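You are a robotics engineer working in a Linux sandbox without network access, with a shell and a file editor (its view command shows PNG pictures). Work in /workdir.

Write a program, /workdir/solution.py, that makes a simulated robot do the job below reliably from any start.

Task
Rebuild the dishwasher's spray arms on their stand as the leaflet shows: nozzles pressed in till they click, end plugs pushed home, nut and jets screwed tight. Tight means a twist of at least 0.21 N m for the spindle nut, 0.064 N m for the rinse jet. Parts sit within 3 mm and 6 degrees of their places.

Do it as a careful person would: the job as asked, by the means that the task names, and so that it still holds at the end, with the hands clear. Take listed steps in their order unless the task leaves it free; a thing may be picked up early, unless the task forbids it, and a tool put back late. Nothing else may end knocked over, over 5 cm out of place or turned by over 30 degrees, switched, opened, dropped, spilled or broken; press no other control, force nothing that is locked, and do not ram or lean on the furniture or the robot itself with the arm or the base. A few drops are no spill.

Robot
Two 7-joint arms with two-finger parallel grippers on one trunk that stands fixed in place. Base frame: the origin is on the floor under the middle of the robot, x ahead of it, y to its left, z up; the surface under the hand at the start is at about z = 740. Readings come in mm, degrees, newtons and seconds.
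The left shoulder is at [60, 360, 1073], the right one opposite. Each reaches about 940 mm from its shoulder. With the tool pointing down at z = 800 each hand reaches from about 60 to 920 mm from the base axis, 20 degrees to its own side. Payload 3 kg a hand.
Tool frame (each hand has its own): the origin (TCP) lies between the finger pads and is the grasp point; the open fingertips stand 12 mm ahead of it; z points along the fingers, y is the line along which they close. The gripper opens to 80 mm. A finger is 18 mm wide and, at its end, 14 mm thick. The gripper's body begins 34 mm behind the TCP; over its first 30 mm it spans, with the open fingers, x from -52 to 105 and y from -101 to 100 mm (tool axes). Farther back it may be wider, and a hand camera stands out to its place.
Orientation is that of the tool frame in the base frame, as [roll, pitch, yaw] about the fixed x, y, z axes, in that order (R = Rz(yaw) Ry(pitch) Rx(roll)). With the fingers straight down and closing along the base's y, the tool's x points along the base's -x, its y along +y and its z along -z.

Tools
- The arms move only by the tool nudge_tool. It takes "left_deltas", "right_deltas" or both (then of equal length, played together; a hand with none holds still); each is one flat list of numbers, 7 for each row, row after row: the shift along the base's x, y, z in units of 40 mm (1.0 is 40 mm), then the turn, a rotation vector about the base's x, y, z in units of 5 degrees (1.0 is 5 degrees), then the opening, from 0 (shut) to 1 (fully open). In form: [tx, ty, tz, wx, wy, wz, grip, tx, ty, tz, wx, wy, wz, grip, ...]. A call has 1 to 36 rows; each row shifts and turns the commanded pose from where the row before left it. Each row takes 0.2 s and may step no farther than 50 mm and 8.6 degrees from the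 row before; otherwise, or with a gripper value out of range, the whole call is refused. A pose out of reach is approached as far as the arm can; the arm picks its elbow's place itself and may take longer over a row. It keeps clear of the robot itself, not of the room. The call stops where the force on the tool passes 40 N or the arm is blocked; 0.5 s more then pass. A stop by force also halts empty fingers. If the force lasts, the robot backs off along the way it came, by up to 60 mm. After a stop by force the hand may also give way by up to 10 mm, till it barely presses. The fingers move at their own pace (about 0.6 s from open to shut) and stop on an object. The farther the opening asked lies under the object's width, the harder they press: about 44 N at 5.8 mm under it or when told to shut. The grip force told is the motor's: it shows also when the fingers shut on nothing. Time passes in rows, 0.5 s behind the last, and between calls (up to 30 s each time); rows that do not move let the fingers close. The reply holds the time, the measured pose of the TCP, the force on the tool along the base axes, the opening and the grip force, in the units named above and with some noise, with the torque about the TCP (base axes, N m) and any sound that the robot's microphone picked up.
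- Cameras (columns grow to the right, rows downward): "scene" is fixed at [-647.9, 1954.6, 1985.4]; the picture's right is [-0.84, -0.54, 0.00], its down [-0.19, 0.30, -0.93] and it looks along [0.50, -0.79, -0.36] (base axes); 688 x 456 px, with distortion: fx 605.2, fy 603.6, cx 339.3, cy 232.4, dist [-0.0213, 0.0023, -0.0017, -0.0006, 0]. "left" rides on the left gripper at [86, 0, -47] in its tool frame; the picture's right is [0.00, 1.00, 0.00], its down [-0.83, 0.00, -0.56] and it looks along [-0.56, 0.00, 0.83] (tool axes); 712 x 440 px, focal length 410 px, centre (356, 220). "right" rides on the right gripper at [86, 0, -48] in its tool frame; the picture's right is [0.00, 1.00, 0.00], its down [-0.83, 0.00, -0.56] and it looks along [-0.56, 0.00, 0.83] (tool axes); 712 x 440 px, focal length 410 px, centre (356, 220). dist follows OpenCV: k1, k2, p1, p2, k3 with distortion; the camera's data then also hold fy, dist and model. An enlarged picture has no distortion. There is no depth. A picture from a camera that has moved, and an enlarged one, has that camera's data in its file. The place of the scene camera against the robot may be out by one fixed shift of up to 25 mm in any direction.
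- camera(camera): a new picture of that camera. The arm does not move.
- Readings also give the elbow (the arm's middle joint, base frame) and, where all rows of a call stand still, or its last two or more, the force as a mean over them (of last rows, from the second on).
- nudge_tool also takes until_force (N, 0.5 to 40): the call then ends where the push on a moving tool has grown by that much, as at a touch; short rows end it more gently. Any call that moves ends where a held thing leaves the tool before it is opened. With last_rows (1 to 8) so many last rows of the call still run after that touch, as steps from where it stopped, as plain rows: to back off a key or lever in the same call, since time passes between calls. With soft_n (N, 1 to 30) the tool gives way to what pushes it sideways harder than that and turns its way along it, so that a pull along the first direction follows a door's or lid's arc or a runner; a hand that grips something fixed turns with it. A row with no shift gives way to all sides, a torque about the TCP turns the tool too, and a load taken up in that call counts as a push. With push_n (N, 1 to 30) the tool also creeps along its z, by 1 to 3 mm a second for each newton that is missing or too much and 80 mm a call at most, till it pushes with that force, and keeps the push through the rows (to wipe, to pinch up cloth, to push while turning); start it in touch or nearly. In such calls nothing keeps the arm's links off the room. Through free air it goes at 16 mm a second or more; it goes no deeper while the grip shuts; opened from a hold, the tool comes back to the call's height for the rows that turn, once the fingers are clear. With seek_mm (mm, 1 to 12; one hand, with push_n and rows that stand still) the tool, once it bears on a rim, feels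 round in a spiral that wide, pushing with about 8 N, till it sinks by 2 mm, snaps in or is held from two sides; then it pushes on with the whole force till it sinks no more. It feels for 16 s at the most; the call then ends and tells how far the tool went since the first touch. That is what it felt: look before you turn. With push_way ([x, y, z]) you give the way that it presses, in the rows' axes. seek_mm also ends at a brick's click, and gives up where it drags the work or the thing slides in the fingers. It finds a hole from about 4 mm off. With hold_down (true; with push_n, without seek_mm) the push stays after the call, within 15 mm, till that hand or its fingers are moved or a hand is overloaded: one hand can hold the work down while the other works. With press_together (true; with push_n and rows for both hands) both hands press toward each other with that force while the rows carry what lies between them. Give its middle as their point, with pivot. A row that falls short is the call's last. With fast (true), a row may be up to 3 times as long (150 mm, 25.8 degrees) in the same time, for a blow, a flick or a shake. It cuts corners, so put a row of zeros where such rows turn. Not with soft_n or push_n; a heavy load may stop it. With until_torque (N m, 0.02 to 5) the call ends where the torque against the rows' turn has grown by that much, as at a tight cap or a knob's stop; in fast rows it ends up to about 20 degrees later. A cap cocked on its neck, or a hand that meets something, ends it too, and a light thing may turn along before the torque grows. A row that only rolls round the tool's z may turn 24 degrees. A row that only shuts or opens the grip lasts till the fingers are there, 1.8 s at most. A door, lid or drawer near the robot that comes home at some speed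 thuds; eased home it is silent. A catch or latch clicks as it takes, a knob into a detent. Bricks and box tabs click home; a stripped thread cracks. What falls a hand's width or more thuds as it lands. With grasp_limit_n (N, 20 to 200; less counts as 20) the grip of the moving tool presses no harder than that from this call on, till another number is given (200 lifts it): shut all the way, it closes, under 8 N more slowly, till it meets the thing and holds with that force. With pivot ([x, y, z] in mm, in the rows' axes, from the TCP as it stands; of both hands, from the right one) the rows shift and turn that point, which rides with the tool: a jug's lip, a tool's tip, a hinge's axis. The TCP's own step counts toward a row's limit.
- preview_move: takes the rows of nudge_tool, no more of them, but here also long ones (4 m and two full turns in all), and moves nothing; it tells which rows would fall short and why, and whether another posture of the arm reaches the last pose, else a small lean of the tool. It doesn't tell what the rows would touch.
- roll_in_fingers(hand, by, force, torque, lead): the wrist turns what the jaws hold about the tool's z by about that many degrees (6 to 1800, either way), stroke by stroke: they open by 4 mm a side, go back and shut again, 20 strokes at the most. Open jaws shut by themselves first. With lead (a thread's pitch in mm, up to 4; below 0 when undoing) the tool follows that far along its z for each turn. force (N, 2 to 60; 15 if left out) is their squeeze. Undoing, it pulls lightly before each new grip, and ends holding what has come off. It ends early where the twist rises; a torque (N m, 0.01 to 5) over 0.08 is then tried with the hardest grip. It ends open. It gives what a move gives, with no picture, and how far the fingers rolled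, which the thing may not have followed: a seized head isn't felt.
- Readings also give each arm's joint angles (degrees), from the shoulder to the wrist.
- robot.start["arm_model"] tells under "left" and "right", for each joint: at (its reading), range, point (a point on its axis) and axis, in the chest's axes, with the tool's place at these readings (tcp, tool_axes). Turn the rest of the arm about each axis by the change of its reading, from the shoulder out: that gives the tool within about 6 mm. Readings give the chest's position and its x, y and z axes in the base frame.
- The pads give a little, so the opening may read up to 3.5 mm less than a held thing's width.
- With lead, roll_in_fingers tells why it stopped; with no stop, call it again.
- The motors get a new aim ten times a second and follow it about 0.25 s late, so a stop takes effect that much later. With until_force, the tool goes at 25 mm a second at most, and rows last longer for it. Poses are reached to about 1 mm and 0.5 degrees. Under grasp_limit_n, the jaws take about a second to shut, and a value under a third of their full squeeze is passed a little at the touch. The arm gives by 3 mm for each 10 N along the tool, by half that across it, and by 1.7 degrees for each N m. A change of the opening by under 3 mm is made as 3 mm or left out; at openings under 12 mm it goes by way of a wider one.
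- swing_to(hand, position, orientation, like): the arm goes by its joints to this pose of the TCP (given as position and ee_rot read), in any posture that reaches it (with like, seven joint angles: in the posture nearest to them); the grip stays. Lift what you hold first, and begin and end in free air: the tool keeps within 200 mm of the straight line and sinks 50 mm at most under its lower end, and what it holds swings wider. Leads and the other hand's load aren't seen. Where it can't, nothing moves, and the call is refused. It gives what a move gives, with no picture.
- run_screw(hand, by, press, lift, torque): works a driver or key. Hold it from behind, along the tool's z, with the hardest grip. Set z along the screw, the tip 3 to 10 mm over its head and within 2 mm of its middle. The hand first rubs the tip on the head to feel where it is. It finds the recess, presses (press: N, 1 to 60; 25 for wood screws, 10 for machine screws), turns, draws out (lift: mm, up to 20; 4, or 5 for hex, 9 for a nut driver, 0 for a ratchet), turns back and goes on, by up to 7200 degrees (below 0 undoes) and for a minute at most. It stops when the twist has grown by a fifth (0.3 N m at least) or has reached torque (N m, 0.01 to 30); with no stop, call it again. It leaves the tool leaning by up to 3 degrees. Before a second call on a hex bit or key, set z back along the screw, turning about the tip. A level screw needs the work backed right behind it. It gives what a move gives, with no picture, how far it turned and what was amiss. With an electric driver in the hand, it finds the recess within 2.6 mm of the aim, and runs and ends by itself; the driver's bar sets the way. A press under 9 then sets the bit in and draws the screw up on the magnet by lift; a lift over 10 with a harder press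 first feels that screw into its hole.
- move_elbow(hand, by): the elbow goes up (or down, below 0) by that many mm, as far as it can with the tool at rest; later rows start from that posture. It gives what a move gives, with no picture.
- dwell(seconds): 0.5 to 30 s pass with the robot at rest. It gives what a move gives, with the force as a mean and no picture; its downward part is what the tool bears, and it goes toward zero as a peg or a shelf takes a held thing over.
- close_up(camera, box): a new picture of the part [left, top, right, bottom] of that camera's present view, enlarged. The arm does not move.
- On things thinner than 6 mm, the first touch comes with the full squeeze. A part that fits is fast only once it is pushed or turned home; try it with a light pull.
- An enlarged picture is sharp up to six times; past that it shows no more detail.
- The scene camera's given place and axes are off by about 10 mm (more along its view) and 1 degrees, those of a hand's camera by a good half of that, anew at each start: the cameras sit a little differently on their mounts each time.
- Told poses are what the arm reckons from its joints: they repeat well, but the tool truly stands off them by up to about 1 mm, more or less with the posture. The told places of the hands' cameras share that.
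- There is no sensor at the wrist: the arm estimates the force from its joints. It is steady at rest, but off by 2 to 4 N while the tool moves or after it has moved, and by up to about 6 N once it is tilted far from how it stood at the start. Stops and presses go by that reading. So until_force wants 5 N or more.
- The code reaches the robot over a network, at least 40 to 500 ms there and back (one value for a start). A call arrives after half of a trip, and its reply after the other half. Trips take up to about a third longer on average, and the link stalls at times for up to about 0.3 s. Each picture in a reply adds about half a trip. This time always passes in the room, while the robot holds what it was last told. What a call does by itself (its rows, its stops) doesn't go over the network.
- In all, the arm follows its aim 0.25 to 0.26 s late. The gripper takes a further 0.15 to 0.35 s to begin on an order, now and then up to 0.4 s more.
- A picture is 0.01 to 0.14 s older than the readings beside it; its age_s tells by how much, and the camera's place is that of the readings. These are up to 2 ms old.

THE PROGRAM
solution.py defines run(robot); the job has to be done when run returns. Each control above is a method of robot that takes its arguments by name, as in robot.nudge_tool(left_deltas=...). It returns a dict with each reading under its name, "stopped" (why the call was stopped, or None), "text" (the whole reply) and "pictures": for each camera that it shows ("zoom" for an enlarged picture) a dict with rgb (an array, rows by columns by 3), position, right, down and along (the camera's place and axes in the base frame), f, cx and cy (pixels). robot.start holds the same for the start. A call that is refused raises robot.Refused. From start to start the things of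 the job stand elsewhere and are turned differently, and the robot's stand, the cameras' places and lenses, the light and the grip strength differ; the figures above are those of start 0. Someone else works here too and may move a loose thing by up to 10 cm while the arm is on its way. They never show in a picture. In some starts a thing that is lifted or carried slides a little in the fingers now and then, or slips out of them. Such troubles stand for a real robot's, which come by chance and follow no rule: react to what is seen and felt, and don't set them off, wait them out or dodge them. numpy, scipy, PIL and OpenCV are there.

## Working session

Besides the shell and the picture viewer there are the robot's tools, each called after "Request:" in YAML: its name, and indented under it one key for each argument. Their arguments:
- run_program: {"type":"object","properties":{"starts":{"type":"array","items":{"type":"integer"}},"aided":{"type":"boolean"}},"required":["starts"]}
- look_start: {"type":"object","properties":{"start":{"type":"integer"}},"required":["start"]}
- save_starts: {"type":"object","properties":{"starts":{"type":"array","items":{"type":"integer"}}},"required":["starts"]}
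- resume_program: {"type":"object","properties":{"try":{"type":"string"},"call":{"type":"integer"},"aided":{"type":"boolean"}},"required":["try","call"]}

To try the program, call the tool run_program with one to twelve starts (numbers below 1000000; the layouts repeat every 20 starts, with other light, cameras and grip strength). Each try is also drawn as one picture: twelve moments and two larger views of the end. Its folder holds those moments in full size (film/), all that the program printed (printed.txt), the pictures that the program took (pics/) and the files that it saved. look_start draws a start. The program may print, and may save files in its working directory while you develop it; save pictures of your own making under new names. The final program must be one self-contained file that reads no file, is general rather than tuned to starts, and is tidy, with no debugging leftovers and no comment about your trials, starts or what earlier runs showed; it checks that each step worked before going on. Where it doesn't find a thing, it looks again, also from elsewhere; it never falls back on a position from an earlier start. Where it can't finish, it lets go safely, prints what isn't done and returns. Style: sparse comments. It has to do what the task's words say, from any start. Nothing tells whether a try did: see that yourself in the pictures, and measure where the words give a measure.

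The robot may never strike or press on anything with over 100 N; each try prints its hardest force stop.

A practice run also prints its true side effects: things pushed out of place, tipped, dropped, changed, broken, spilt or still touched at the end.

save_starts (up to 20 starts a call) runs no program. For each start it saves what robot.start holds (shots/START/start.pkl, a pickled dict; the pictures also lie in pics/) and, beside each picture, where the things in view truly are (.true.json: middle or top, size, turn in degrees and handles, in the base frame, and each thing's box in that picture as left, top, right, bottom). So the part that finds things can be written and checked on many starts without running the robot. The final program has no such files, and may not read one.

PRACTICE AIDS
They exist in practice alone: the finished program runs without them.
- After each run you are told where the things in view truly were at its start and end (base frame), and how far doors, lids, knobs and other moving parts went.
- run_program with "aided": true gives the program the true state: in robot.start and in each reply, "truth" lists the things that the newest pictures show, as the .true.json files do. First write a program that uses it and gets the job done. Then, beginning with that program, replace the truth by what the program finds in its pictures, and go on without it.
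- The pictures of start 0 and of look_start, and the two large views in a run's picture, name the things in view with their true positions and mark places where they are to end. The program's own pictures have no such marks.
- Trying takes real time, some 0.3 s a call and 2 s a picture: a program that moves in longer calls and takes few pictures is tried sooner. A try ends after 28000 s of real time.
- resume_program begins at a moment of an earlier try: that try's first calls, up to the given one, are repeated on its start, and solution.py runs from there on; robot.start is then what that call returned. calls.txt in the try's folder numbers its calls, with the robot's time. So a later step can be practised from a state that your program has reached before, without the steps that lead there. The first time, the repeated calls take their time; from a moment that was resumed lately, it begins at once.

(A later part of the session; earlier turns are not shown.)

Request:
run_program:
  starts: [5,22,27,30,19,40,41,48,49,51,52,53]
  aided: true

```text
start 5: the program ran to its end; ended at 1701 s after 772 calls; force stops 0; side effects: none; picture: runs/032_start5/film.png
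truly, at the start (base frame, mm): spray arm stand middle [685.0, -92.0, 793.0], turned -111.0 degrees; bearing bush middle [541.0, -321.0, 769.0], turned -99.0 degrees; steel wash arm middle [656.0, 302.0, 774.0], turned -3.0 degrees; square coupling middle [535.0, -388.0, 775.0], turned -99.0 degrees; steel rinse arm middle [634.0, -470.0, 768.0], turned -99.0 degrees; thrust ring middle [605.0, -331.0, 764.0], turned -99.0 degrees; arm end plug middle [711.0, 186.0, 775.0], turned -96.0 degrees; arm end plug middle [779.0, 183.0, 775.0], turned -96.0 degrees; spindle nut middle [685.0, -404.0, 768.0], turned -99.0 degrees; blue wash nozzle middle [543.0, 238.0, 763.0], turned -93.0 degrees; blue wash nozzle middle [598.0, 235.0, 763.0], turned -93.0 degrees; blue wash nozzle middle [505.0, 110.0, 748.0], turned 146.0 degrees; blue wash nozzle middle [650.0, 173.0, 763.0], turned -93.0 degrees; red wash nozzle middle [475.0, 227.0, 748.0], turned 75.0 degrees; red wash nozzle middle [620.0, 376.0, 748.0], turned 27.0 degrees; rinse jet middle [773.0, -358.0, 765.0], turned -99.0 degrees
truly, at the end (base frame, mm): spray arm stand middle [685.0, -92.0, 793.0], turned -111.0 degrees; steel wash arm middle [685.0, -92.0, 788.0], turned -111.0 degrees; steel rinse arm middle [684.0, -93.0, 820.0], turned -111.0 degrees; thrust ring middle [684.0, -92.0, 832.0], turned -106.0 degrees; arm end plug middle [632.0, -228.0, 782.0], turned -111.0 degrees; arm end plug middle [737.0, 44.0, 782.0], turned 70.0 degrees; spindle nut middle [685.0, -92.0, 844.0], turned -110.0 degrees; blue wash nozzle middle [702.0, -48.0, 795.0], turned -69.0 degrees; blue wash nozzle middle [667.0, -137.0, 795.0], turned -99.0 degrees; blue wash nozzle middle [714.0, -16.0, 795.0], turned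 100.0 degrees; blue wash nozzle middle [655.0, -169.0, 795.0], turned -84.0 degrees; red wash nozzle middle [727.0, 16.0, 795.0], turned 84.0 degrees; red wash nozzle middle [642.0, -200.0, 795.0], turned 24.0 degrees; rinse jet middle [599.0, -59.0, 829.0], turned -81.0 degrees; rinse jet middle [770.0, -126.0, 829.0], turned -80.0 degrees

start 22: the program ran to its end; ended at 1474 s after 727 calls; force stops 0; side effects: none; picture: runs/032_start22/film.png
truly, at the start (base frame, mm): spray arm stand middle [674.0, -88.0, 793.0], turned 174.0 degrees; bearing bush middle [506.0, -348.0, 769.0], turned -73.0 degrees; steel wash arm middle [682.0, 374.0, 774.0], turned -5.0 degrees; square coupling middle [530.0, -411.0, 775.0], turned -73.0 degrees; steel rinse arm middle [655.0, -442.0, 768.0], turned -73.0 degrees; thrust ring middle [568.0, -329.0, 764.0], turned -73.0 degrees; arm end plug middle [731.0, 255.0, 775.0], turned -99.0 degrees; arm end plug middle [799.0, 249.0, 775.0], turned -99.0 degrees; spindle nut middle [671.0, -360.0, 768.0], turned -73.0 degrees; blue wash nozzle middle [473.0, 195.0, 748.0], turned -34.0 degrees; blue wash nozzle middle [500.0, 165.0, 748.0], turned 176.0 degrees; blue wash nozzle middle [561.0, 255.0, 763.0], turned 164.0 degrees; blue wash nozzle middle [670.0, 245.0, 763.0], turned -95.0 degrees; red wash nozzle middle [547.0, 122.0, 748.0], turned -167.0 degrees; red wash nozzle middle [676.0, 304.0, 763.0], turned -95.0 degrees; rinse jet middle [730.0, -279.0, 765.0], turned -73.0 degrees
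truly, at the end (base frame, mm): spray arm stand middle [672.0, -88.0, 793.0], turned 174.0 degrees; steel wash arm middle [673.0, -88.0, 788.0], turned -6.0 degrees; square coupling middle [673.0, -88.0, 807.0], turned -6.0 degrees; steel rinse arm middle [673.0, -87.0, 820.0], turned -7.0 degrees; thrust ring middle [672.0, -88.0, 832.0], turned -77.0 degrees; arm end plug middle [529.0, -71.0, 782.0], turned 173.0 degrees; arm end plug middle [817.0, -104.0, 782.0], turned -6.0 degrees; spindle nut middle [672.0, -88.0, 844.0], turned -92.0 degrees; blue wash nozzle middle [591.0, -78.0, 796.0], turned -110.0 degrees; blue wash nozzle middle [721.0, -93.0, 796.0], turned -97.0 degrees; blue wash nozzle middle [754.0, -97.0, 795.0], turned 127.0 degrees; blue wash nozzle middle [625.0, -82.0, 795.0], turned -133.0 degrees; red wash nozzle middle [558.0, -75.0, 795.0], turned 11.0 degrees; red wash nozzle middle [788.0, -101.0, 795.0], turned 14.0 degrees; rinse jet middle [684.0, 4.0, 829.0], turned -93.0 degrees; rinse jet middle [661.0, -179.0, 829.0], turned -94.0 degrees

start 27: the program ran to its end; ended at 1607 s after 774 calls; force stops 0; side effects: none; picture: runs/032_start27/film.png
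truly, at the start (base frame, mm): spray arm stand middle [582.0, -94.0, 793.0], turned -13.0 degrees; bearing bush middle [498.0, -260.0, 769.0], turned -88.0 degrees; steel wash arm middle [595.0, 375.0, 774.0], turned 0.0 degrees; square coupling middle [506.0, -327.0, 775.0], turned -88.0 degrees; steel rinse arm middle [618.0, -389.0, 768.0], turned -88.0 degrees; thrust ring middle [563.0, -258.0, 764.0], turned -88.0 degrees; arm end plug middle [655.0, 261.0, 775.0], turned -94.0 degrees; arm end plug middle [723.0, 261.0, 775.0], turned -94.0 degrees; spindle nut middle [655.0, -315.0, 768.0], turned -88.0 degrees; blue wash nozzle middle [425.0, 312.0, 748.0], turned -60.0 degrees; blue wash nozzle middle [600.0, 172.0, 748.0], turned 50.0 degrees; blue wash nozzle middle [540.0, 245.0, 763.0], turned -90.0 degrees; blue wash nozzle middle [595.0, 245.0, 763.0], turned -90.0 degrees; red wash nozzle middle [500.0, 176.0, 748.0], turned -70.0 degrees; red wash nozzle middle [595.0, 305.0, 763.0], turned -90.0 degrees; rinse jet middle [733.0, -252.0, 765.0], turned -88.0 degrees
truly, at the end (base frame, mm): spray arm stand middle [581.0, -94.0, 793.0], turned -13.0 degrees; steel wash arm middle [581.0, -94.0, 788.0], turned -13.0 degrees; square coupling middle [581.0, -94.0, 807.0], turned -105.0 degrees; steel rinse arm middle [581.0, -94.0, 820.0], turned -14.0 degrees; thrust ring middle [581.0, -94.0, 832.0], turned -56.0 degrees; arm end plug middle [722.0, -127.0, 782.0], turned -13.0 degrees; arm end plug middle [440.0, -61.0, 782.0], turned 167.0 degrees; spindle nut middle [581.0, -94.0, 844.0], turned -102.0 degrees; blue wash nozzle middle [501.0, -75.0, 795.0], turned -119.0 degrees; blue wash nozzle middle [534.0, -83.0, 795.0], turned -133.0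 degrees; blue wash nozzle middle [661.0, -113.0, 795.0], turned -88.0 degrees; red wash nozzle middle [468.0, -67.0, 795.0], turned 16.0 degrees; red wash nozzle middle [694.0, -121.0, 795.0], turned 17.0 degrees; rinse jet middle [603.0, -5.0, 829.0], turned -99.0 degrees; rinse jet middle [559.0, -184.0, 829.0], turned -103.0 degrees

start 30: the program ran to its end; ended at 1865 s after 869 calls; force stops 0; side effects: none; picture: runs/032_start30/film.png
truly, at the start (base frame, mm): spray arm stand middle [550.0, 97.0, 793.0], turned 52.0 degrees; bearing bush middle [469.0, -130.0, 769.0], turned -100.0 degrees; steel wash arm middle [592.0, 517.0, 774.0], turned -6.0 degrees; square coupling middle [462.0, -197.0, 775.0], turned -100.0 degrees; steel rinse arm middle [560.0, -280.0, 768.0], turned -100.0 degrees; thrust ring middle [533.0, -141.0, 764.0], turned -100.0 degrees; arm end plug middle [641.0, 398.0, 775.0], turned -100.0 degrees; arm end plug middle [708.0, 391.0, 775.0], turned -100.0 degrees; spindle nut middle [611.0, -215.0, 768.0], turned -100.0 degrees; blue wash nozzle middle [460.0, 317.0, 748.0], turned 128.0 degrees; blue wash nozzle middle [442.0, 273.0, 748.0], turned -167.0 degrees; blue wash nozzle middle [525.0, 394.0, 763.0], turned -96.0 degrees; blue wash nozzle middle [600.0, 319.0, 750.0], turned -177.0 degrees; red wash nozzle middle [499.0, 578.0, 748.0], turned 30.0 degrees; red wash nozzle middle [585.0, 448.0, 763.0], turned -96.0 degrees; rinse jet middle [700.0, -169.0, 765.0], turned -100.0 degrees
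truly, at the end (base frame, mm): spray arm stand middle [550.0, 97.0, 793.0], turned 52.0 degrees; steel wash arm middle [550.0, 97.0, 788.0], turned 52.0 degrees; steel rinse arm middle [550.0, 97.0, 820.0], turned -128.0 degrees; thrust ring middle [549.0, 97.0, 832.0], turned -93.0 degrees; arm end plug middle [461.0, -17.0, 782.0], turned -128.0 degrees; arm end plug middle [638.0, 211.0, 782.0], turned 52.0 degrees; spindle nut middle [550.0, 97.0, 844.0], turned -110.0 degrees; blue wash nozzle middle [499.0, 32.0, 796.0], turned -106.0 degrees; blue wash nozzle middle [579.0, 135.0, 795.0], turned -23.0 degrees; blue wash nozzle middle [520.0, 59.0, 795.0], turned -87.0 degrees; blue wash nozzle middle [600.0, 162.0, 796.0], turned 132.0 degrees; red wash nozzle middle [621.0, 189.0, 796.0], turned -4.0 degrees; red wash nozzle middle [478.0, 6.0, 795.0], turned -88.0 degrees; rinse jet middle [477.0, 154.0, 829.0], turned -97.0 degrees; rinse jet middle [622.0, 40.0, 829.0], turned -98.0 degrees

start 19: the program ran to its end; ended at 1851 s after 828 calls; force stops 0; side effects: none; picture: runs/032_start19/film.png
truly, at the start (base frame, mm): spray arm stand middle [487.0, -52.0, 793.0], turned 17.0 degrees; bearing bush middle [402.0, -374.0, 769.0], turned -100.0 degrees; steel wash arm middle [495.0, 275.0, 774.0], turned 0.0 degrees; square coupling middle [395.0, -441.0, 775.0], turned -100.0 degrees; steel rinse arm middle [492.0, -525.0, 768.0], turned -100.0 degrees; thrust ring middle [466.0, -385.0, 764.0], turned -100.0 degrees; arm end plug middle [555.0, 161.0, 775.0], turned -94.0 degrees; arm end plug middle [623.0, 161.0, 775.0], turned -94.0 degrees; spindle nut middle [544.0, -460.0, 768.0], turned -100.0 degrees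; blue wash nozzle middle [328.0, 140.0, 748.0], turned 145.0 degrees; blue wash nozzle middle [523.0, 327.0, 748.0], turned -110.0 degrees; blue wash nozzle middle [482.0, 54.0, 748.0], turned 76.0 degrees; blue wash nozzle middle [495.0, 145.0, 763.0], turned -90.0 degrees; red wash nozzle middle [338.0, 77.0, 748.0], turned -58.0 degrees; red wash nozzle middle [428.0, 318.0, 748.0], turned 91.0 degrees; rinse jet middle [633.0, -415.0, 765.0], turned -100.0 degrees
truly, at the end (base frame, mm): spray arm stand middle [486.0, -53.0, 793.0], turned 17.0 degrees; steel wash arm middle [486.0, -52.0, 788.0], turned 17.0 degrees; square coupling middle [486.0, -53.0, 807.0], turned -74.0 degrees; steel rinse arm middle [486.0, -53.0, 820.0], turned 16.0 degrees; thrust ring middle [485.0, -52.0, 832.0], turned -143.0 degrees; arm end plug middle [348.0, -94.0, 782.0], turned -163.0 degrees; arm end plug middle [625.0, -10.0, 782.0], turned 17.0 degrees; spindle nut middle [486.0, -53.0, 844.0], turned -114.0 degrees; blue wash nozzle middle [565.0, -29.0, 796.0], turned 62.0 degrees; blue wash nozzle middle [408.0, -76.0, 795.0], turned -57.0 degrees; blue wash nozzle middle [532.0, -38.0, 795.0], turned -141.0 degrees; blue wash nozzle middle [440.0, -66.0, 795.0], turned -88.0 degrees; red wash nozzle middle [597.0, -19.0, 795.0], turned 62.0 degrees; red wash nozzle middle [375.0, -86.0, 795.0], turned 152.0 degrees; rinse jet middle [512.0, -142.0, 829.0], turned -74.0 degrees; rinse jet middle [461.0, 35.0, 829.0], turned -74.0 degrees

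start 40: the program ran to its end; ended at 1453 s after 752 calls; force stops 0; side effects: none; picture: runs/032_start40/film.png
truly, at the start (base frame, mm): spray arm stand middle [547.0, -85.0, 793.0], turned -95.0 degrees; bearing bush middle [470.0, -304.0, 769.0], turned -97.0 degrees; steel wash arm middle [595.0, 325.0, 774.0], turned 0.0 degrees; square coupling middle [467.0, -371.0, 775.0], turned -97.0 degrees; steel rinse arm middle [569.0, -449.0, 768.0], turned -97.0 degrees; thrust ring middle [534.0, -312.0, 764.0], turned -97.0 degrees; arm end plug middle [655.0, 211.0, 775.0], turned -94.0 degrees; arm end plug middle [723.0, 211.0, 775.0], turned -94.0 degrees; spindle nut middle [617.0, -381.0, 768.0], turned -97.0 degrees; blue wash nozzle middle [426.0, 216.0, 748.0], turned 171.0 degrees; blue wash nozzle middle [500.0, 119.0, 749.0], turned -54.0 degrees; blue wash nozzle middle [540.0, 195.0, 763.0], turned -90.0 degrees; blue wash nozzle middle [595.0, 195.0, 763.0], turned -90.0 degrees; red wash nozzle middle [485.0, 195.0, 763.0], turned -90.0 degrees; red wash nozzle middle [661.0, 383.0, 748.0], turned 127.0 degrees; rinse jet middle [703.0, -331.0, 765.0], turned -97.0 degrees
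truly, at the end (base frame, mm): spray arm stand middle [547.0, -85.0, 793.0], turned -95.0 degrees; bearing bush middle [547.0, -85.0, 779.0], turned -73.0 degrees; steel wash arm middle [547.0, -84.0, 788.0], turned -95.0 degrees; steel rinse arm middle [546.0, -84.0, 820.0], turned -95.0 degrees; arm end plug middle [560.0, 60.0, 782.0], turned 85.0 degrees; arm end plug middle [533.0, -229.0, 782.0], turned -97.0 degrees; spindle nut middle [547.0, -85.0, 844.0], turned -139.0 degrees; blue wash nozzle middle [539.0, -166.0, 795.0], turned -25.0 degrees; blue wash nozzle middle [555.0, -2.0, 795.0], turned 176.0 degrees; blue wash nozzle middle [551.0, -36.0, 795.0], turned -95.0 degrees; blue wash nozzle middle [542.0, -132.0, 795.0], turned -80.0 degrees; red wash nozzle middle [536.0, -199.0, 795.0], turned -110.0 degrees; red wash nozzle middle [558.0, 32.0, 795.0], turned -160.0 degrees; rinse jet middle [638.0, -93.0, 829.0], turned -62.0 degrees; rinse jet middle [455.0, -75.0, 829.0], turned -122.0 degrees

start 41: the program ran to its end; ended at 1403 s after 701 calls; force stops 0; side effects: none; picture: runs/032_start41/film.png
truly, at the start (base frame, mm): spray arm stand middle [583.0, -46.0, 793.0], turned -38.0 degrees; bearing bush middle [472.0, -246.0, 769.0], turned -99.0 degrees; steel wash arm middle [564.0, 352.0, 774.0], turned 17.0 degrees; square coupling middle [467.0, -313.0, 775.0], turned -99.0 degrees; steel rinse arm middle [566.0, -395.0, 768.0], turned -99.0 degrees; thrust ring middle [536.0, -256.0, 764.0], turned -99.0 degrees; arm end plug middle [655.0, 260.0, 775.0], turned -76.0 degrees; arm end plug middle [720.0, 281.0, 775.0], turned -76.0 degrees; spindle nut middle [616.0, -329.0, 768.0], turned -99.0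 degrees; blue wash nozzle middle [456.0, 144.0, 748.0], turned -80.0 degrees; blue wash nozzle middle [533.0, 268.0, 763.0], turned -73.0 degrees; blue wash nozzle middle [550.0, 211.0, 763.0], turned -73.0 degrees; blue wash nozzle middle [423.0, 237.0, 748.0], turned -11.0 degrees; red wash nozzle middle [498.0, 195.0, 763.0], turned -73.0 degrees; red wash nozzle middle [585.0, 285.0, 763.0], turned -73.0 degrees; rinse jet middle [704.0, -282.0, 765.0], turned -99.0 degrees
truly, at the end (base frame, mm): spray arm stand middle [582.0, -46.0, 793.0], turned -38.0 degrees; steel wash arm middle [583.0, -46.0, 788.0], turned -39.0 degrees; square coupling middle [582.0, -46.0, 807.0], turned -39.0 degrees; steel rinse arm middle [582.0, -46.0, 820.0], turned -39.0 degrees; thrust ring middle [582.0, -45.0, 832.0], turned -94.0 degrees; arm end plug middle [470.0, 45.0, 782.0], turned 141.0 degrees; arm end plug middle [695.0, -136.0, 782.0], turned -39.0 degrees; spindle nut middle [582.0, -46.0, 844.0], turned -111.0 degrees; blue wash nozzle middle [647.0, -97.0, 795.0], turned -3.0 degrees; blue wash nozzle middle [620.0, -76.0, 795.0], turned -97.0 degrees; blue wash nozzle middle [545.0, -16.0, 795.0], turned -67.0 degrees; blue wash nozzle middle [519.0, 6.0, 795.0], turned 36.0 degrees; red wash nozzle middle [492.0, 27.0, 795.0], turned -67.0 degrees; red wash nozzle middle [673.0, -118.0, 795.0], turned -67.0 degrees; rinse jet middle [525.0, -118.0, 829.0], turned -67.0 degrees; rinse jet middle [640.0, 26.0, 829.0], turned -129.0 degrees

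start 48: the program ran to its end; ended at 1280 s after 575 calls; force stops 0; side effects: none; picture: runs/032_start48/film.png
truly, at the start (base frame, mm): spray arm stand middle [626.0, 66.0, 793.0], turned -165.0 degrees; bearing bush middle [504.0, -250.0, 769.0], turned -73.0 degrees; steel wash arm middle [645.0, 475.0, 774.0], turned 0.0 degrees; square coupling middle [529.0, -313.0, 775.0], turned -73.0 degrees; steel rinse arm middle [653.0, -343.0, 768.0], turned -73.0 degrees; thrust ring middle [566.0, -231.0, 764.0], turned -73.0 degrees; arm end plug middle [705.0, 361.0, 775.0], turned -94.0 degrees; arm end plug middle [773.0, 361.0, 775.0], turned -94.0 degrees; spindle nut middle [670.0, -261.0, 768.0], turned -73.0 degrees; blue wash nozzle middle [472.0, 344.0, 748.0], turned -80.0 degrees; blue wash nozzle middle [467.0, 368.0, 748.0], turned 151.0 degrees; blue wash nozzle middle [561.0, 527.0, 748.0], turned -84.0 degrees; blue wash nozzle middle [683.0, 280.0, 748.0], turned -14.0 degrees; red wash nozzle middle [514.0, 279.0, 748.0], turned -89.0 degrees; red wash nozzle middle [645.0, 405.0, 763.0], turned -90.0 degrees; rinse jet middle [728.0, -180.0, 765.0], turned -73.0 degrees
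truly, at the end (base frame, mm): spray arm stand middle [626.0, 66.0, 793.0], turned -165.0 degrees; bearing bush middle [626.0, 66.0, 779.0], turned 82.0 degrees; steel wash arm middle [627.0, 67.0, 788.0], turned 15.0 degrees; square coupling middle [529.0, -313.0, 775.0], turned -73.0 degrees; steel rinse arm middle [653.0, -343.0, 768.0], turned -73.0 degrees; thrust ring middle [566.0, -231.0, 764.0], turned -73.0 degrees; arm end plug middle [543.0, 153.0, 749.0], turned 19.0 degrees; arm end plug middle [488.0, 30.0, 782.0], turned -165.0 degrees; spindle nut middle [670.0, -261.0, 768.0], turned -73.0 degrees; blue wash nozzle middle [581.0, 54.0, 795.0], turned 149.0 degrees; blue wash nozzle middle [707.0, 88.0, 796.0], turned -75.0 degrees; blue wash nozzle middle [674.0, 79.0, 795.0], turned -35.0 degrees; blue wash nozzle middle [548.0, 46.0, 796.0], turned -106.0 degrees; red wash nozzle middle [740.0, 96.0, 796.0], turned -173.0 degrees; red wash nozzle middle [515.0, 37.0, 795.0], turned -105.0 degrees; rinse jet middle [728.0, -180.0, 765.0], turned -73.0 degrees

start 49: the program ran to its end; ended at 1548 s after 733 calls; force stops 0; side effects: none; picture: runs/032_start49/film.png
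truly, at the start (base frame, mm): spray arm stand middle [603.0, -69.0, 793.0], turned -118.0 degrees; bearing bush middle [477.0, -357.0, 769.0], turned -93.0 degrees; steel wash arm middle [595.0, 325.0, 774.0], turned 0.0 degrees; square coupling middle [479.0, -425.0, 775.0], turned -93.0 degrees; steel rinse arm middle [586.0, -496.0, 768.0], turned -93.0 degrees; thrust ring middle [542.0, -361.0, 764.0], turned -93.0 degrees; arm end plug middle [655.0, 211.0, 775.0], turned -94.0 degrees; arm end plug middle [723.0, 211.0, 775.0], turned -94.0 degrees; spindle nut middle [629.0, -425.0, 768.0], turned -93.0 degrees; blue wash nozzle middle [449.0, 126.0, 748.0], turned -9.0 degrees; blue wash nozzle middle [533.0, 127.0, 748.0], turned -165.0 degrees; blue wash nozzle middle [582.0, 126.0, 748.0], turned -76.0 degrees; blue wash nozzle middle [425.0, 279.0, 748.0], turned 4.0 degrees; red wash nozzle middle [485.0, 195.0, 763.0], turned -90.0 degrees; red wash nozzle middle [595.0, 255.0, 763.0], turned -90.0 degrees; rinse jet middle [712.0, -369.0, 765.0], turned -93.0 degrees
truly, at the end (base frame, mm): spray arm stand middle [602.0, -70.0, 793.0], turned -118.0 degrees; steel wash arm middle [602.0, -70.0, 788.0], turned 62.0 degrees; steel rinse arm middle [603.0, -70.0, 820.0], turned -118.0 degrees; arm end plug middle [535.0, -199.0, 782.0], turned -117.0 degrees; arm end plug middle [669.0, 58.0, 782.0], turned 62.0 degrees; spindle nut middle [602.0, -70.0, 844.0], turned -115.0 degrees; blue wash nozzle middle [640.0, 2.0, 795.0], turned 43.0 degrees; blue wash nozzle middle [580.0, -113.0, 795.0], turned -74.0 degrees; blue wash nozzle middle [624.0, -28.0, 796.0], turned 94.0 degrees; blue wash nozzle middle [564.0, -143.0, 795.0], turned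 -10.0 degrees; red wash nozzle middle [549.0, -173.0, 795.0], turned -43.0 degrees; red wash nozzle middle [656.0, 33.0, 795.0], turned -88.0 degrees; rinse jet middle [522.0, -27.0, 829.0], turned -88.0 degrees

start 51: the program ran to its end; ended at 2258 s after 1133 calls; force stops 0; side effects: none; picture: runs/032_start51/film.png
truly, at the start (base frame, mm): spray arm stand middle [577.0, -27.0, 793.0], turned 29.0 degrees; bearing bush middle [392.0, -244.0, 769.0], turned -92.0 degrees; steel wash arm middle [577.0, 423.0, 774.0], turned -7.0 degrees; square coupling middle [395.0, -312.0, 775.0], turned -92.0 degrees; steel rinse arm middle [503.0, -381.0, 768.0], turned -92.0 degrees; thrust ring middle [457.0, -247.0, 764.0], turned -92.0 degrees; arm end plug middle [623.0, 302.0, 775.0], turned -100.0 degrees; arm end plug middle [691.0, 294.0, 775.0], turned -100.0 degrees; spindle nut middle [545.0, -310.0, 768.0], turned -92.0 degrees; blue wash nozzle middle [460.0, 366.0, 763.0], turned -97.0 degrees; blue wash nozzle middle [543.0, 173.0, 748.0], turned -166.0 degrees; blue wash nozzle middle [391.0, 351.0, 748.0], turned -166.0 degrees; blue wash nozzle middle [562.0, 294.0, 763.0], turned -97.0 degrees; red wash nozzle middle [452.0, 307.0, 763.0], turned -97.0 degrees; red wash nozzle middle [395.0, 252.0, 748.0], turned -89.0 degrees; rinse jet middle [627.0, -252.0, 765.0], turned -92.0 degrees
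truly, at the end (base frame, mm): spray arm stand middle [586.0, -24.0, 793.0], turned 30.0 degrees; steel wash arm middle [588.0, -23.0, 788.0], turned 30.0 degrees; square coupling middle [395.0, -312.0, 775.0], turned -92.0 degrees; steel rinse arm middle [503.0, -381.0, 768.0], turned -92.0 degrees; thrust ring middle [457.0, -247.0, 764.0], turned -92.0 degrees; arm end plug middle [519.0, 304.0, 769.0], turned -60.0 degrees; arm end plug middle [463.0, -95.0, 782.0], turned -150.0 degrees; spindle nut middle [545.0, -310.0, 768.0], turned -92.0 degrees; blue wash nozzle middle [546.0, -47.0, 795.0], turned -64.0 degrees; blue wash nozzle middle [629.0, 1.0, 796.0], turned 72.0 degrees; blue wash nozzle middle [659.0, 18.0, 796.0], turned 153.0 degrees; blue wash nozzle middle [517.0, -64.0, 795.0], turned -79.0 degrees; red wash nozzle middle [688.0, 35.0, 796.0], turned -70.0 degrees; red wash nozzle middle [487.0, -81.0, 795.0], turned -23.0 degrees; rinse jet middle [627.0, -252.0, 765.0], turned -92.0 degrees; rinse jet middle [625.0, -312.0, 765.0], turned -92.0 degrees

start 52: the program ran to its end; ended at 1627 s after 791 calls; force stops 0; side effects: none; picture: runs/032_start52/film.png
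truly, at the start (base frame, mm): spray arm stand middle [515.0, -7.0, 793.0], turned -38.0 degrees; bearing bush middle [404.0, -323.0, 769.0], turned -73.0 degrees; steel wash arm middle [545.0, 375.0, 774.0], turned 0.0 degrees; square coupling middle [428.0, -386.0, 775.0], turned -73.0 degrees; steel rinse arm middle [553.0, -417.0, 768.0], turned -73.0 degrees; thrust ring middle [467.0, -304.0, 764.0], turned -73.0 degrees; arm end plug middle [605.0, 261.0, 775.0], turned -94.0 degrees; arm end plug middle [673.0, 261.0, 775.0], turned -94.0 degrees; spindle nut middle [570.0, -336.0, 768.0], turned -73.0 degrees; blue wash nozzle middle [375.0, 241.0, 748.0], turned -73.0 degrees; blue wash nozzle middle [445.0, 175.0, 748.0], turned -45.0 degrees; blue wash nozzle middle [483.0, 425.0, 748.0], turned 176.0 degrees; blue wash nozzle middle [510.0, 172.0, 748.0], turned 84.0 degrees; red wash nozzle middle [435.0, 245.0, 763.0], turned -90.0 degrees; red wash nozzle middle [372.0, 294.0, 748.0], turned 23.0 degrees; rinse jet middle [629.0, -255.0, 765.0], turned -73.0 degrees
truly, at the end (base frame, mm): spray arm stand middle [514.0, -6.0, 793.0], turned -38.0 degrees; steel wash arm middle [514.0, -6.0, 788.0], turned -38.0 degrees; square coupling middle [514.0, -6.0, 807.0], turned -129.0 degrees; steel rinse arm middle [514.0, -6.0, 820.0], turned -39.0 degrees; arm end plug middle [627.0, -96.0, 782.0], turned -38.0 degrees; arm end plug middle [401.0, 83.0, 782.0], turned 142.0 degrees; spindle nut middle [514.0, -6.0, 844.0], turned -81.0 degrees; blue wash nozzle middle [476.0, 23.0, 795.0], turned -58.0 degrees; blue wash nozzle middle [552.0, -36.0, 796.0], turned 41.0 degrees; blue wash nozzle middle [450.0, 45.0, 795.0], turned -9.0 degrees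; blue wash nozzle middle [578.0, -57.0, 796.0], turned 169.0 degrees; red wash nozzle middle [423.0, 66.0, 795.0], turned -83.0 degrees; red wash nozzle middle [605.0, -79.0, 795.0], turned -118.0 degrees; rinse jet middle [572.0, 66.0, 829.0], turned -68.0 degrees; rinse jet middle [456.0, -78.0, 829.0], turned -127.0 degrees

start 53: the program ran to its end; ended at 1553 s after 736 calls; force stops 0; side effects: none; picture: runs/032_start53/film.png
truly, at the start (base frame, mm): spray arm stand middle [605.0, 5.0, 793.0], turned 175.0 degrees; bearing bush middle [530.0, -231.0, 769.0], turned -100.0 degrees; steel wash arm middle [632.0, 319.0, 774.0], turned -4.0 degrees; square coupling middle [523.0, -298.0, 775.0], turned -100.0 degrees; steel rinse arm middle [620.0, -382.0, 768.0], turned -100.0 degrees; thrust ring middle [594.0, -243.0, 764.0], turned -100.0 degrees; arm end plug middle [685.0, 202.0, 775.0], turned -97.0 degrees; arm end plug middle [752.0, 198.0, 775.0], turned -97.0 degrees; spindle nut middle [672.0, -317.0, 768.0], turned -100.0 degrees; blue wash nozzle middle [502.0, 129.0, 748.0], turned -17.0 degrees; blue wash nozzle middle [667.0, 120.0, 748.0], turned -73.0 degrees; blue wash nozzle middle [569.0, 193.0, 763.0], turned -94.0 degrees; blue wash nozzle middle [596.0, 123.0, 748.0], turned -104.0 degrees; red wash nozzle middle [514.0, 196.0, 763.0], turned -94.0 degrees; red wash nozzle middle [462.0, 234.0, 748.0], turned -175.0 degrees; rinse jet middle [761.0, -272.0, 765.0], turned -100.0 degrees
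truly, at the end (base frame, mm): spray arm stand middle [604.0, 5.0, 793.0], turned 175.0 degrees; steel wash arm middle [604.0, 5.0, 788.0], turned -5.0 degrees; square coupling middle [604.0, 5.0, 807.0], turned -95.0 degrees; steel rinse arm middle [604.0, 5.0, 820.0], turned -6.0 degrees; thrust ring middle [604.0, 5.0, 832.0], turned -106.0 degrees; arm end plug middle [460.0, 17.0, 782.0], turned 175.0 degrees; arm end plug middle [748.0, -7.0, 782.0], turned -5.0 degrees; spindle nut middle [604.0, 5.0, 844.0], turned -116.0 degrees; blue wash nozzle middle [652.0, 1.0, 795.0], turned 59.0 degrees; blue wash nozzle middle [686.0, -2.0, 795.0], turned 41.0 degrees; blue wash nozzle middle [556.0, 9.0, 795.0], turned -114.0 degrees; blue wash nozzle middle [522.0, 12.0, 795.0], turned -110.0 degrees; red wash nozzle middle [719.0, -5.0, 795.0], turned -98.0 degrees; red wash nozzle middle [488.0, 14.0, 795.0], turned 2.0 degrees; rinse jet middle [595.0, -86.0, 829.0], turned -92.0 degrees; rinse jet middle [613.0, 97.0, 829.0], turned -93.0 degrees
```

```bash
cd /workdir; grep -a "TROUBLE\|UNDONE\|CONTORTED\|REFUSED" runs/032_start*/log.txt | cut -c1-220
```

```text
runs/032_start19/log.txt:[352 708s] TROUBLE found no way to take the red nozzle
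runs/032_start19/log.txt:[354 716s] TROUBLE found no way to take the red nozzle
runs/032_start19/log.txt:[374 755s] TROUBLE the fingers did not close on the red nozzle
runs/032_start19/log.txt:[828 1851s] UNDONE []
runs/032_start22/log.txt:[727 1474s] UNDONE []
runs/032_start27/log.txt:[56 132s] TROUBLE the fingers did not close on the bearing bush
runs/032_start27/log.txt:[371 659s] TROUBLE the left arm did not get through (stopped in row 4 (left hand): the held thing left the tool; the commanded pose is now the measured one)
runs/032_start27/log.txt:[395 707s] CONTORTED [ -81.1   62.2   66.8  131.3  -36.    56.5 -105. ]
runs/032_start27/log.txt:[774 1606s] UNDONE []
runs/032_start30/log.txt:[354 694s] TROUBLE the left arm did not get through (stopped in row 10 (left hand): the held thing left the tool; the commanded pose is now the measured one)
runs/032_start30/log.txt:[533 1015s] TROUBLE the grasp on the end plug leaves no room at its place
runs/032_start30/log.txt:[536 1027s] TROUBLE the left arm did not get through (stopped in row 15 (left hand): the held thing left the tool; the commanded pose is now the measured one)
runs/032_start30/log.txt:[718 1330s] TROUBLE the right arm did not get through (stopped in row 4 (right hand): the held thing left the tool; the commanded pose is now the measured one)
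runs/032_start30/log.txt:[869 1865s] UNDONE []
runs/032_start40/log.txt:[56 124s] TROUBLE the fingers did not close on the bearing bush
runs/032_start40/log.txt:[752 1452s] UNDONE []
runs/032_start41/log.txt:[701 1403s] UNDONE []
runs/032_start48/log.txt:[302 645s] TROUBLE the left arm did not get through (stopped in row 4 (left hand): the held thing left the tool; the commanded pose is now the measured one)
runs/032_start48/log.txt:[460 967s] TROUBLE the left arm did not get through (stopped in row 11 (left hand): the held thing left the tool; the commanded pose is now the measured one)
runs/032_start48/log.txt:[466 979s] TROUBLE found no way to take the end plug
runs/032_start48/log.txt:[522 1091s] TROUBLE found no way to take the end plug
runs/032_start48/log.txt:[528 1110s] TROUBLE found no way to take the end plug
runs/032_start48/log.txt:[533 1126s] TROUBLE found no way to take the end plug
runs/032_start48/log.txt:[538 1143s] TROUBLE found no way to take the end plug
runs/032_start48/log.txt:[543 1161s] TROUBLE found no way to take the end plug
runs/032_start48/log.txt:[548 1179s] TROUBLE found no way to take the end plug
runs/032_start48/log.txt:[553 1196s] TROUBLE found no way to take the end plug
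runs/032_start48/log.txt:[558 1214s] TROUBLE found no way to take the end plug
runs/032_start48/log.txt:[563 1231s] TROUBLE found no way to take the end plug
runs/032_start48/log.txt:[568 1248s] TROUBLE found no way to take the end plug
runs/032_start48/log.txt:[573 1266s] TROUBLE found no way to take the end plug
runs/032_start48/log.txt:[575 1280s] UNDONE ['end plug', 'square coupling', 'rinse arm', 'thrust ring', 'spindle nut', 'rinse jet', 'rinse jet']
runs/032_start49/log.txt:[733 1548s] UNDONE []
runs/032_start5/log.txt:[672 1576s] TROUBLE the right arm did not get through (out of reach)
runs/032_start5/log.txt:[679 1585s] TROUBLE the right arm did not get through (out of reach)
runs/032_start5/log.txt:[691 1599s] TROUBLE the right arm did not get through (out of reach)
runs/032_start5/log.txt:[699 1609s] TROUBLE the right arm did not get through (out of reach)
runs/032_start5/log.txt:[707 1618s] TROUBLE the right arm did not get through (out of reach)
runs/032_start5/log.txt:[715 1628s] TROUBLE the right arm did not get through (out of reach)
runs/032_start5/log.txt:[723 1637s] TROUBLE the right arm did not get through (out of reach)
runs/032_start5/log.txt:[731 1647s] TROUBLE the right arm did not get through (out of reach)
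runs/032_start5/log.txt:[738 1656s] TROUBLE the right arm did not get through (out of reach)
runs/032_start5/log.txt:[746 1665s] TROUBLE the right arm did not get through (out of reach)
runs/032_start5/log.txt:[754 1674s] TROUBLE the right arm did not get through (out of reach)
runs/032_start5/log.txt:[762 1684s] TROUBLE the right arm did not get through (out of reach)
runs/032_start5/log.txt:[769 1693s] TROUBLE the right arm did not get through (out of reach)
runs/032_start5/log.txt:[772 1701s] UNDONE ['end plug', 'end plug']
runs/032_start51/log.txt:[1133 2258s] UNDONE ['end plug', 'square coupling', 'rinse arm', 'thrust ring', 'spindle nut', 'rinse jet', 'rinse jet']
runs/032_start52/log.txt:[791 1627s] UNDONE []
runs/032_start53/log.txt:[736 1553s] UNDONE []
```

```bash
cd /workdir; wc -l src/*.py; cat dev/ev; cat dev/lg; cat dev/m1.py; cat dev/build.sh
```

```text
   246 src/a_geom.py
   180 src/b_parts.py
   316 src/c_fit.py
   210 src/d_arm.py
   143 src/e_site.py
   244 src/f_plan.py
   190 src/g_crew.py
   603 src/h_job.py
  2132 total
#!/usr/bin/env python3
# ev run : jumps of things in the truth, slips, troubles
import sys,glob,pickle,re,numpy as np
for run in sys.argv[1:]:
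    print('==',run)
    for l in open(f'/workdir/runs/{run}/log.txt',errors='ignore'):
        m=re.match(r'\[(\d+) (\d+)s\]',l)
        if not m: continue
        if 'left the tool' in l and 'TROUBLE' not in l or 'thud' in l or 'passed its limit' in l and 'TROUBLE' not in l:
            print(' ',m[0],re.sub(r' F\[.*?\] T\[.*?\]','',l[len(m[0]):].strip())[:230])
        elif 'found ' in l and 'TROUBLE' not in l and int(m[1])>60: print(' ',l.strip()[:120])
#!/bin/bash
# lg run [from-call] : log without plain moves
awk -v from=${2:-0} '{n=substr($1,2)+0} /^\[/{on=(n>=from)} on' /workdir/runs/$1/log.txt | grep -v "  \. nudge_tool {'[a-z]*_deltas': [0-9]*} .*[0-9]\]\( head pan.*\)\?$" | grep -v "preview_move.*reach.*every\|^    [~^ ]*$" | sed 's/ head pan, tilt: \[[^]]*\]//; s/np.float64//g; s/array//g' | cut -c1-${W:-260}
def run(robot):
    job = begin(robot)
    try:
        if not RESUME: job.survey(); dump(job, 'survey')
        for seats in job.steps: job.do_step(seats)
        job.check_plugs()
    except Exception:
        log(traceback.format_exc())
    dump(job, 'end')
    job.withdraw()
    log('UNDONE', [seat.kind.name for seats in job.steps for seat in seats if not seat.done])
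#!/bin/bash
# build.sh main.py : src + hooks + main
cd /workdir; (for f in src/*.py; do cat $f; echo; echo; done; cat dev/hooks.py; cat $1) > solution.py; python3 -m py_compile solution.py
```

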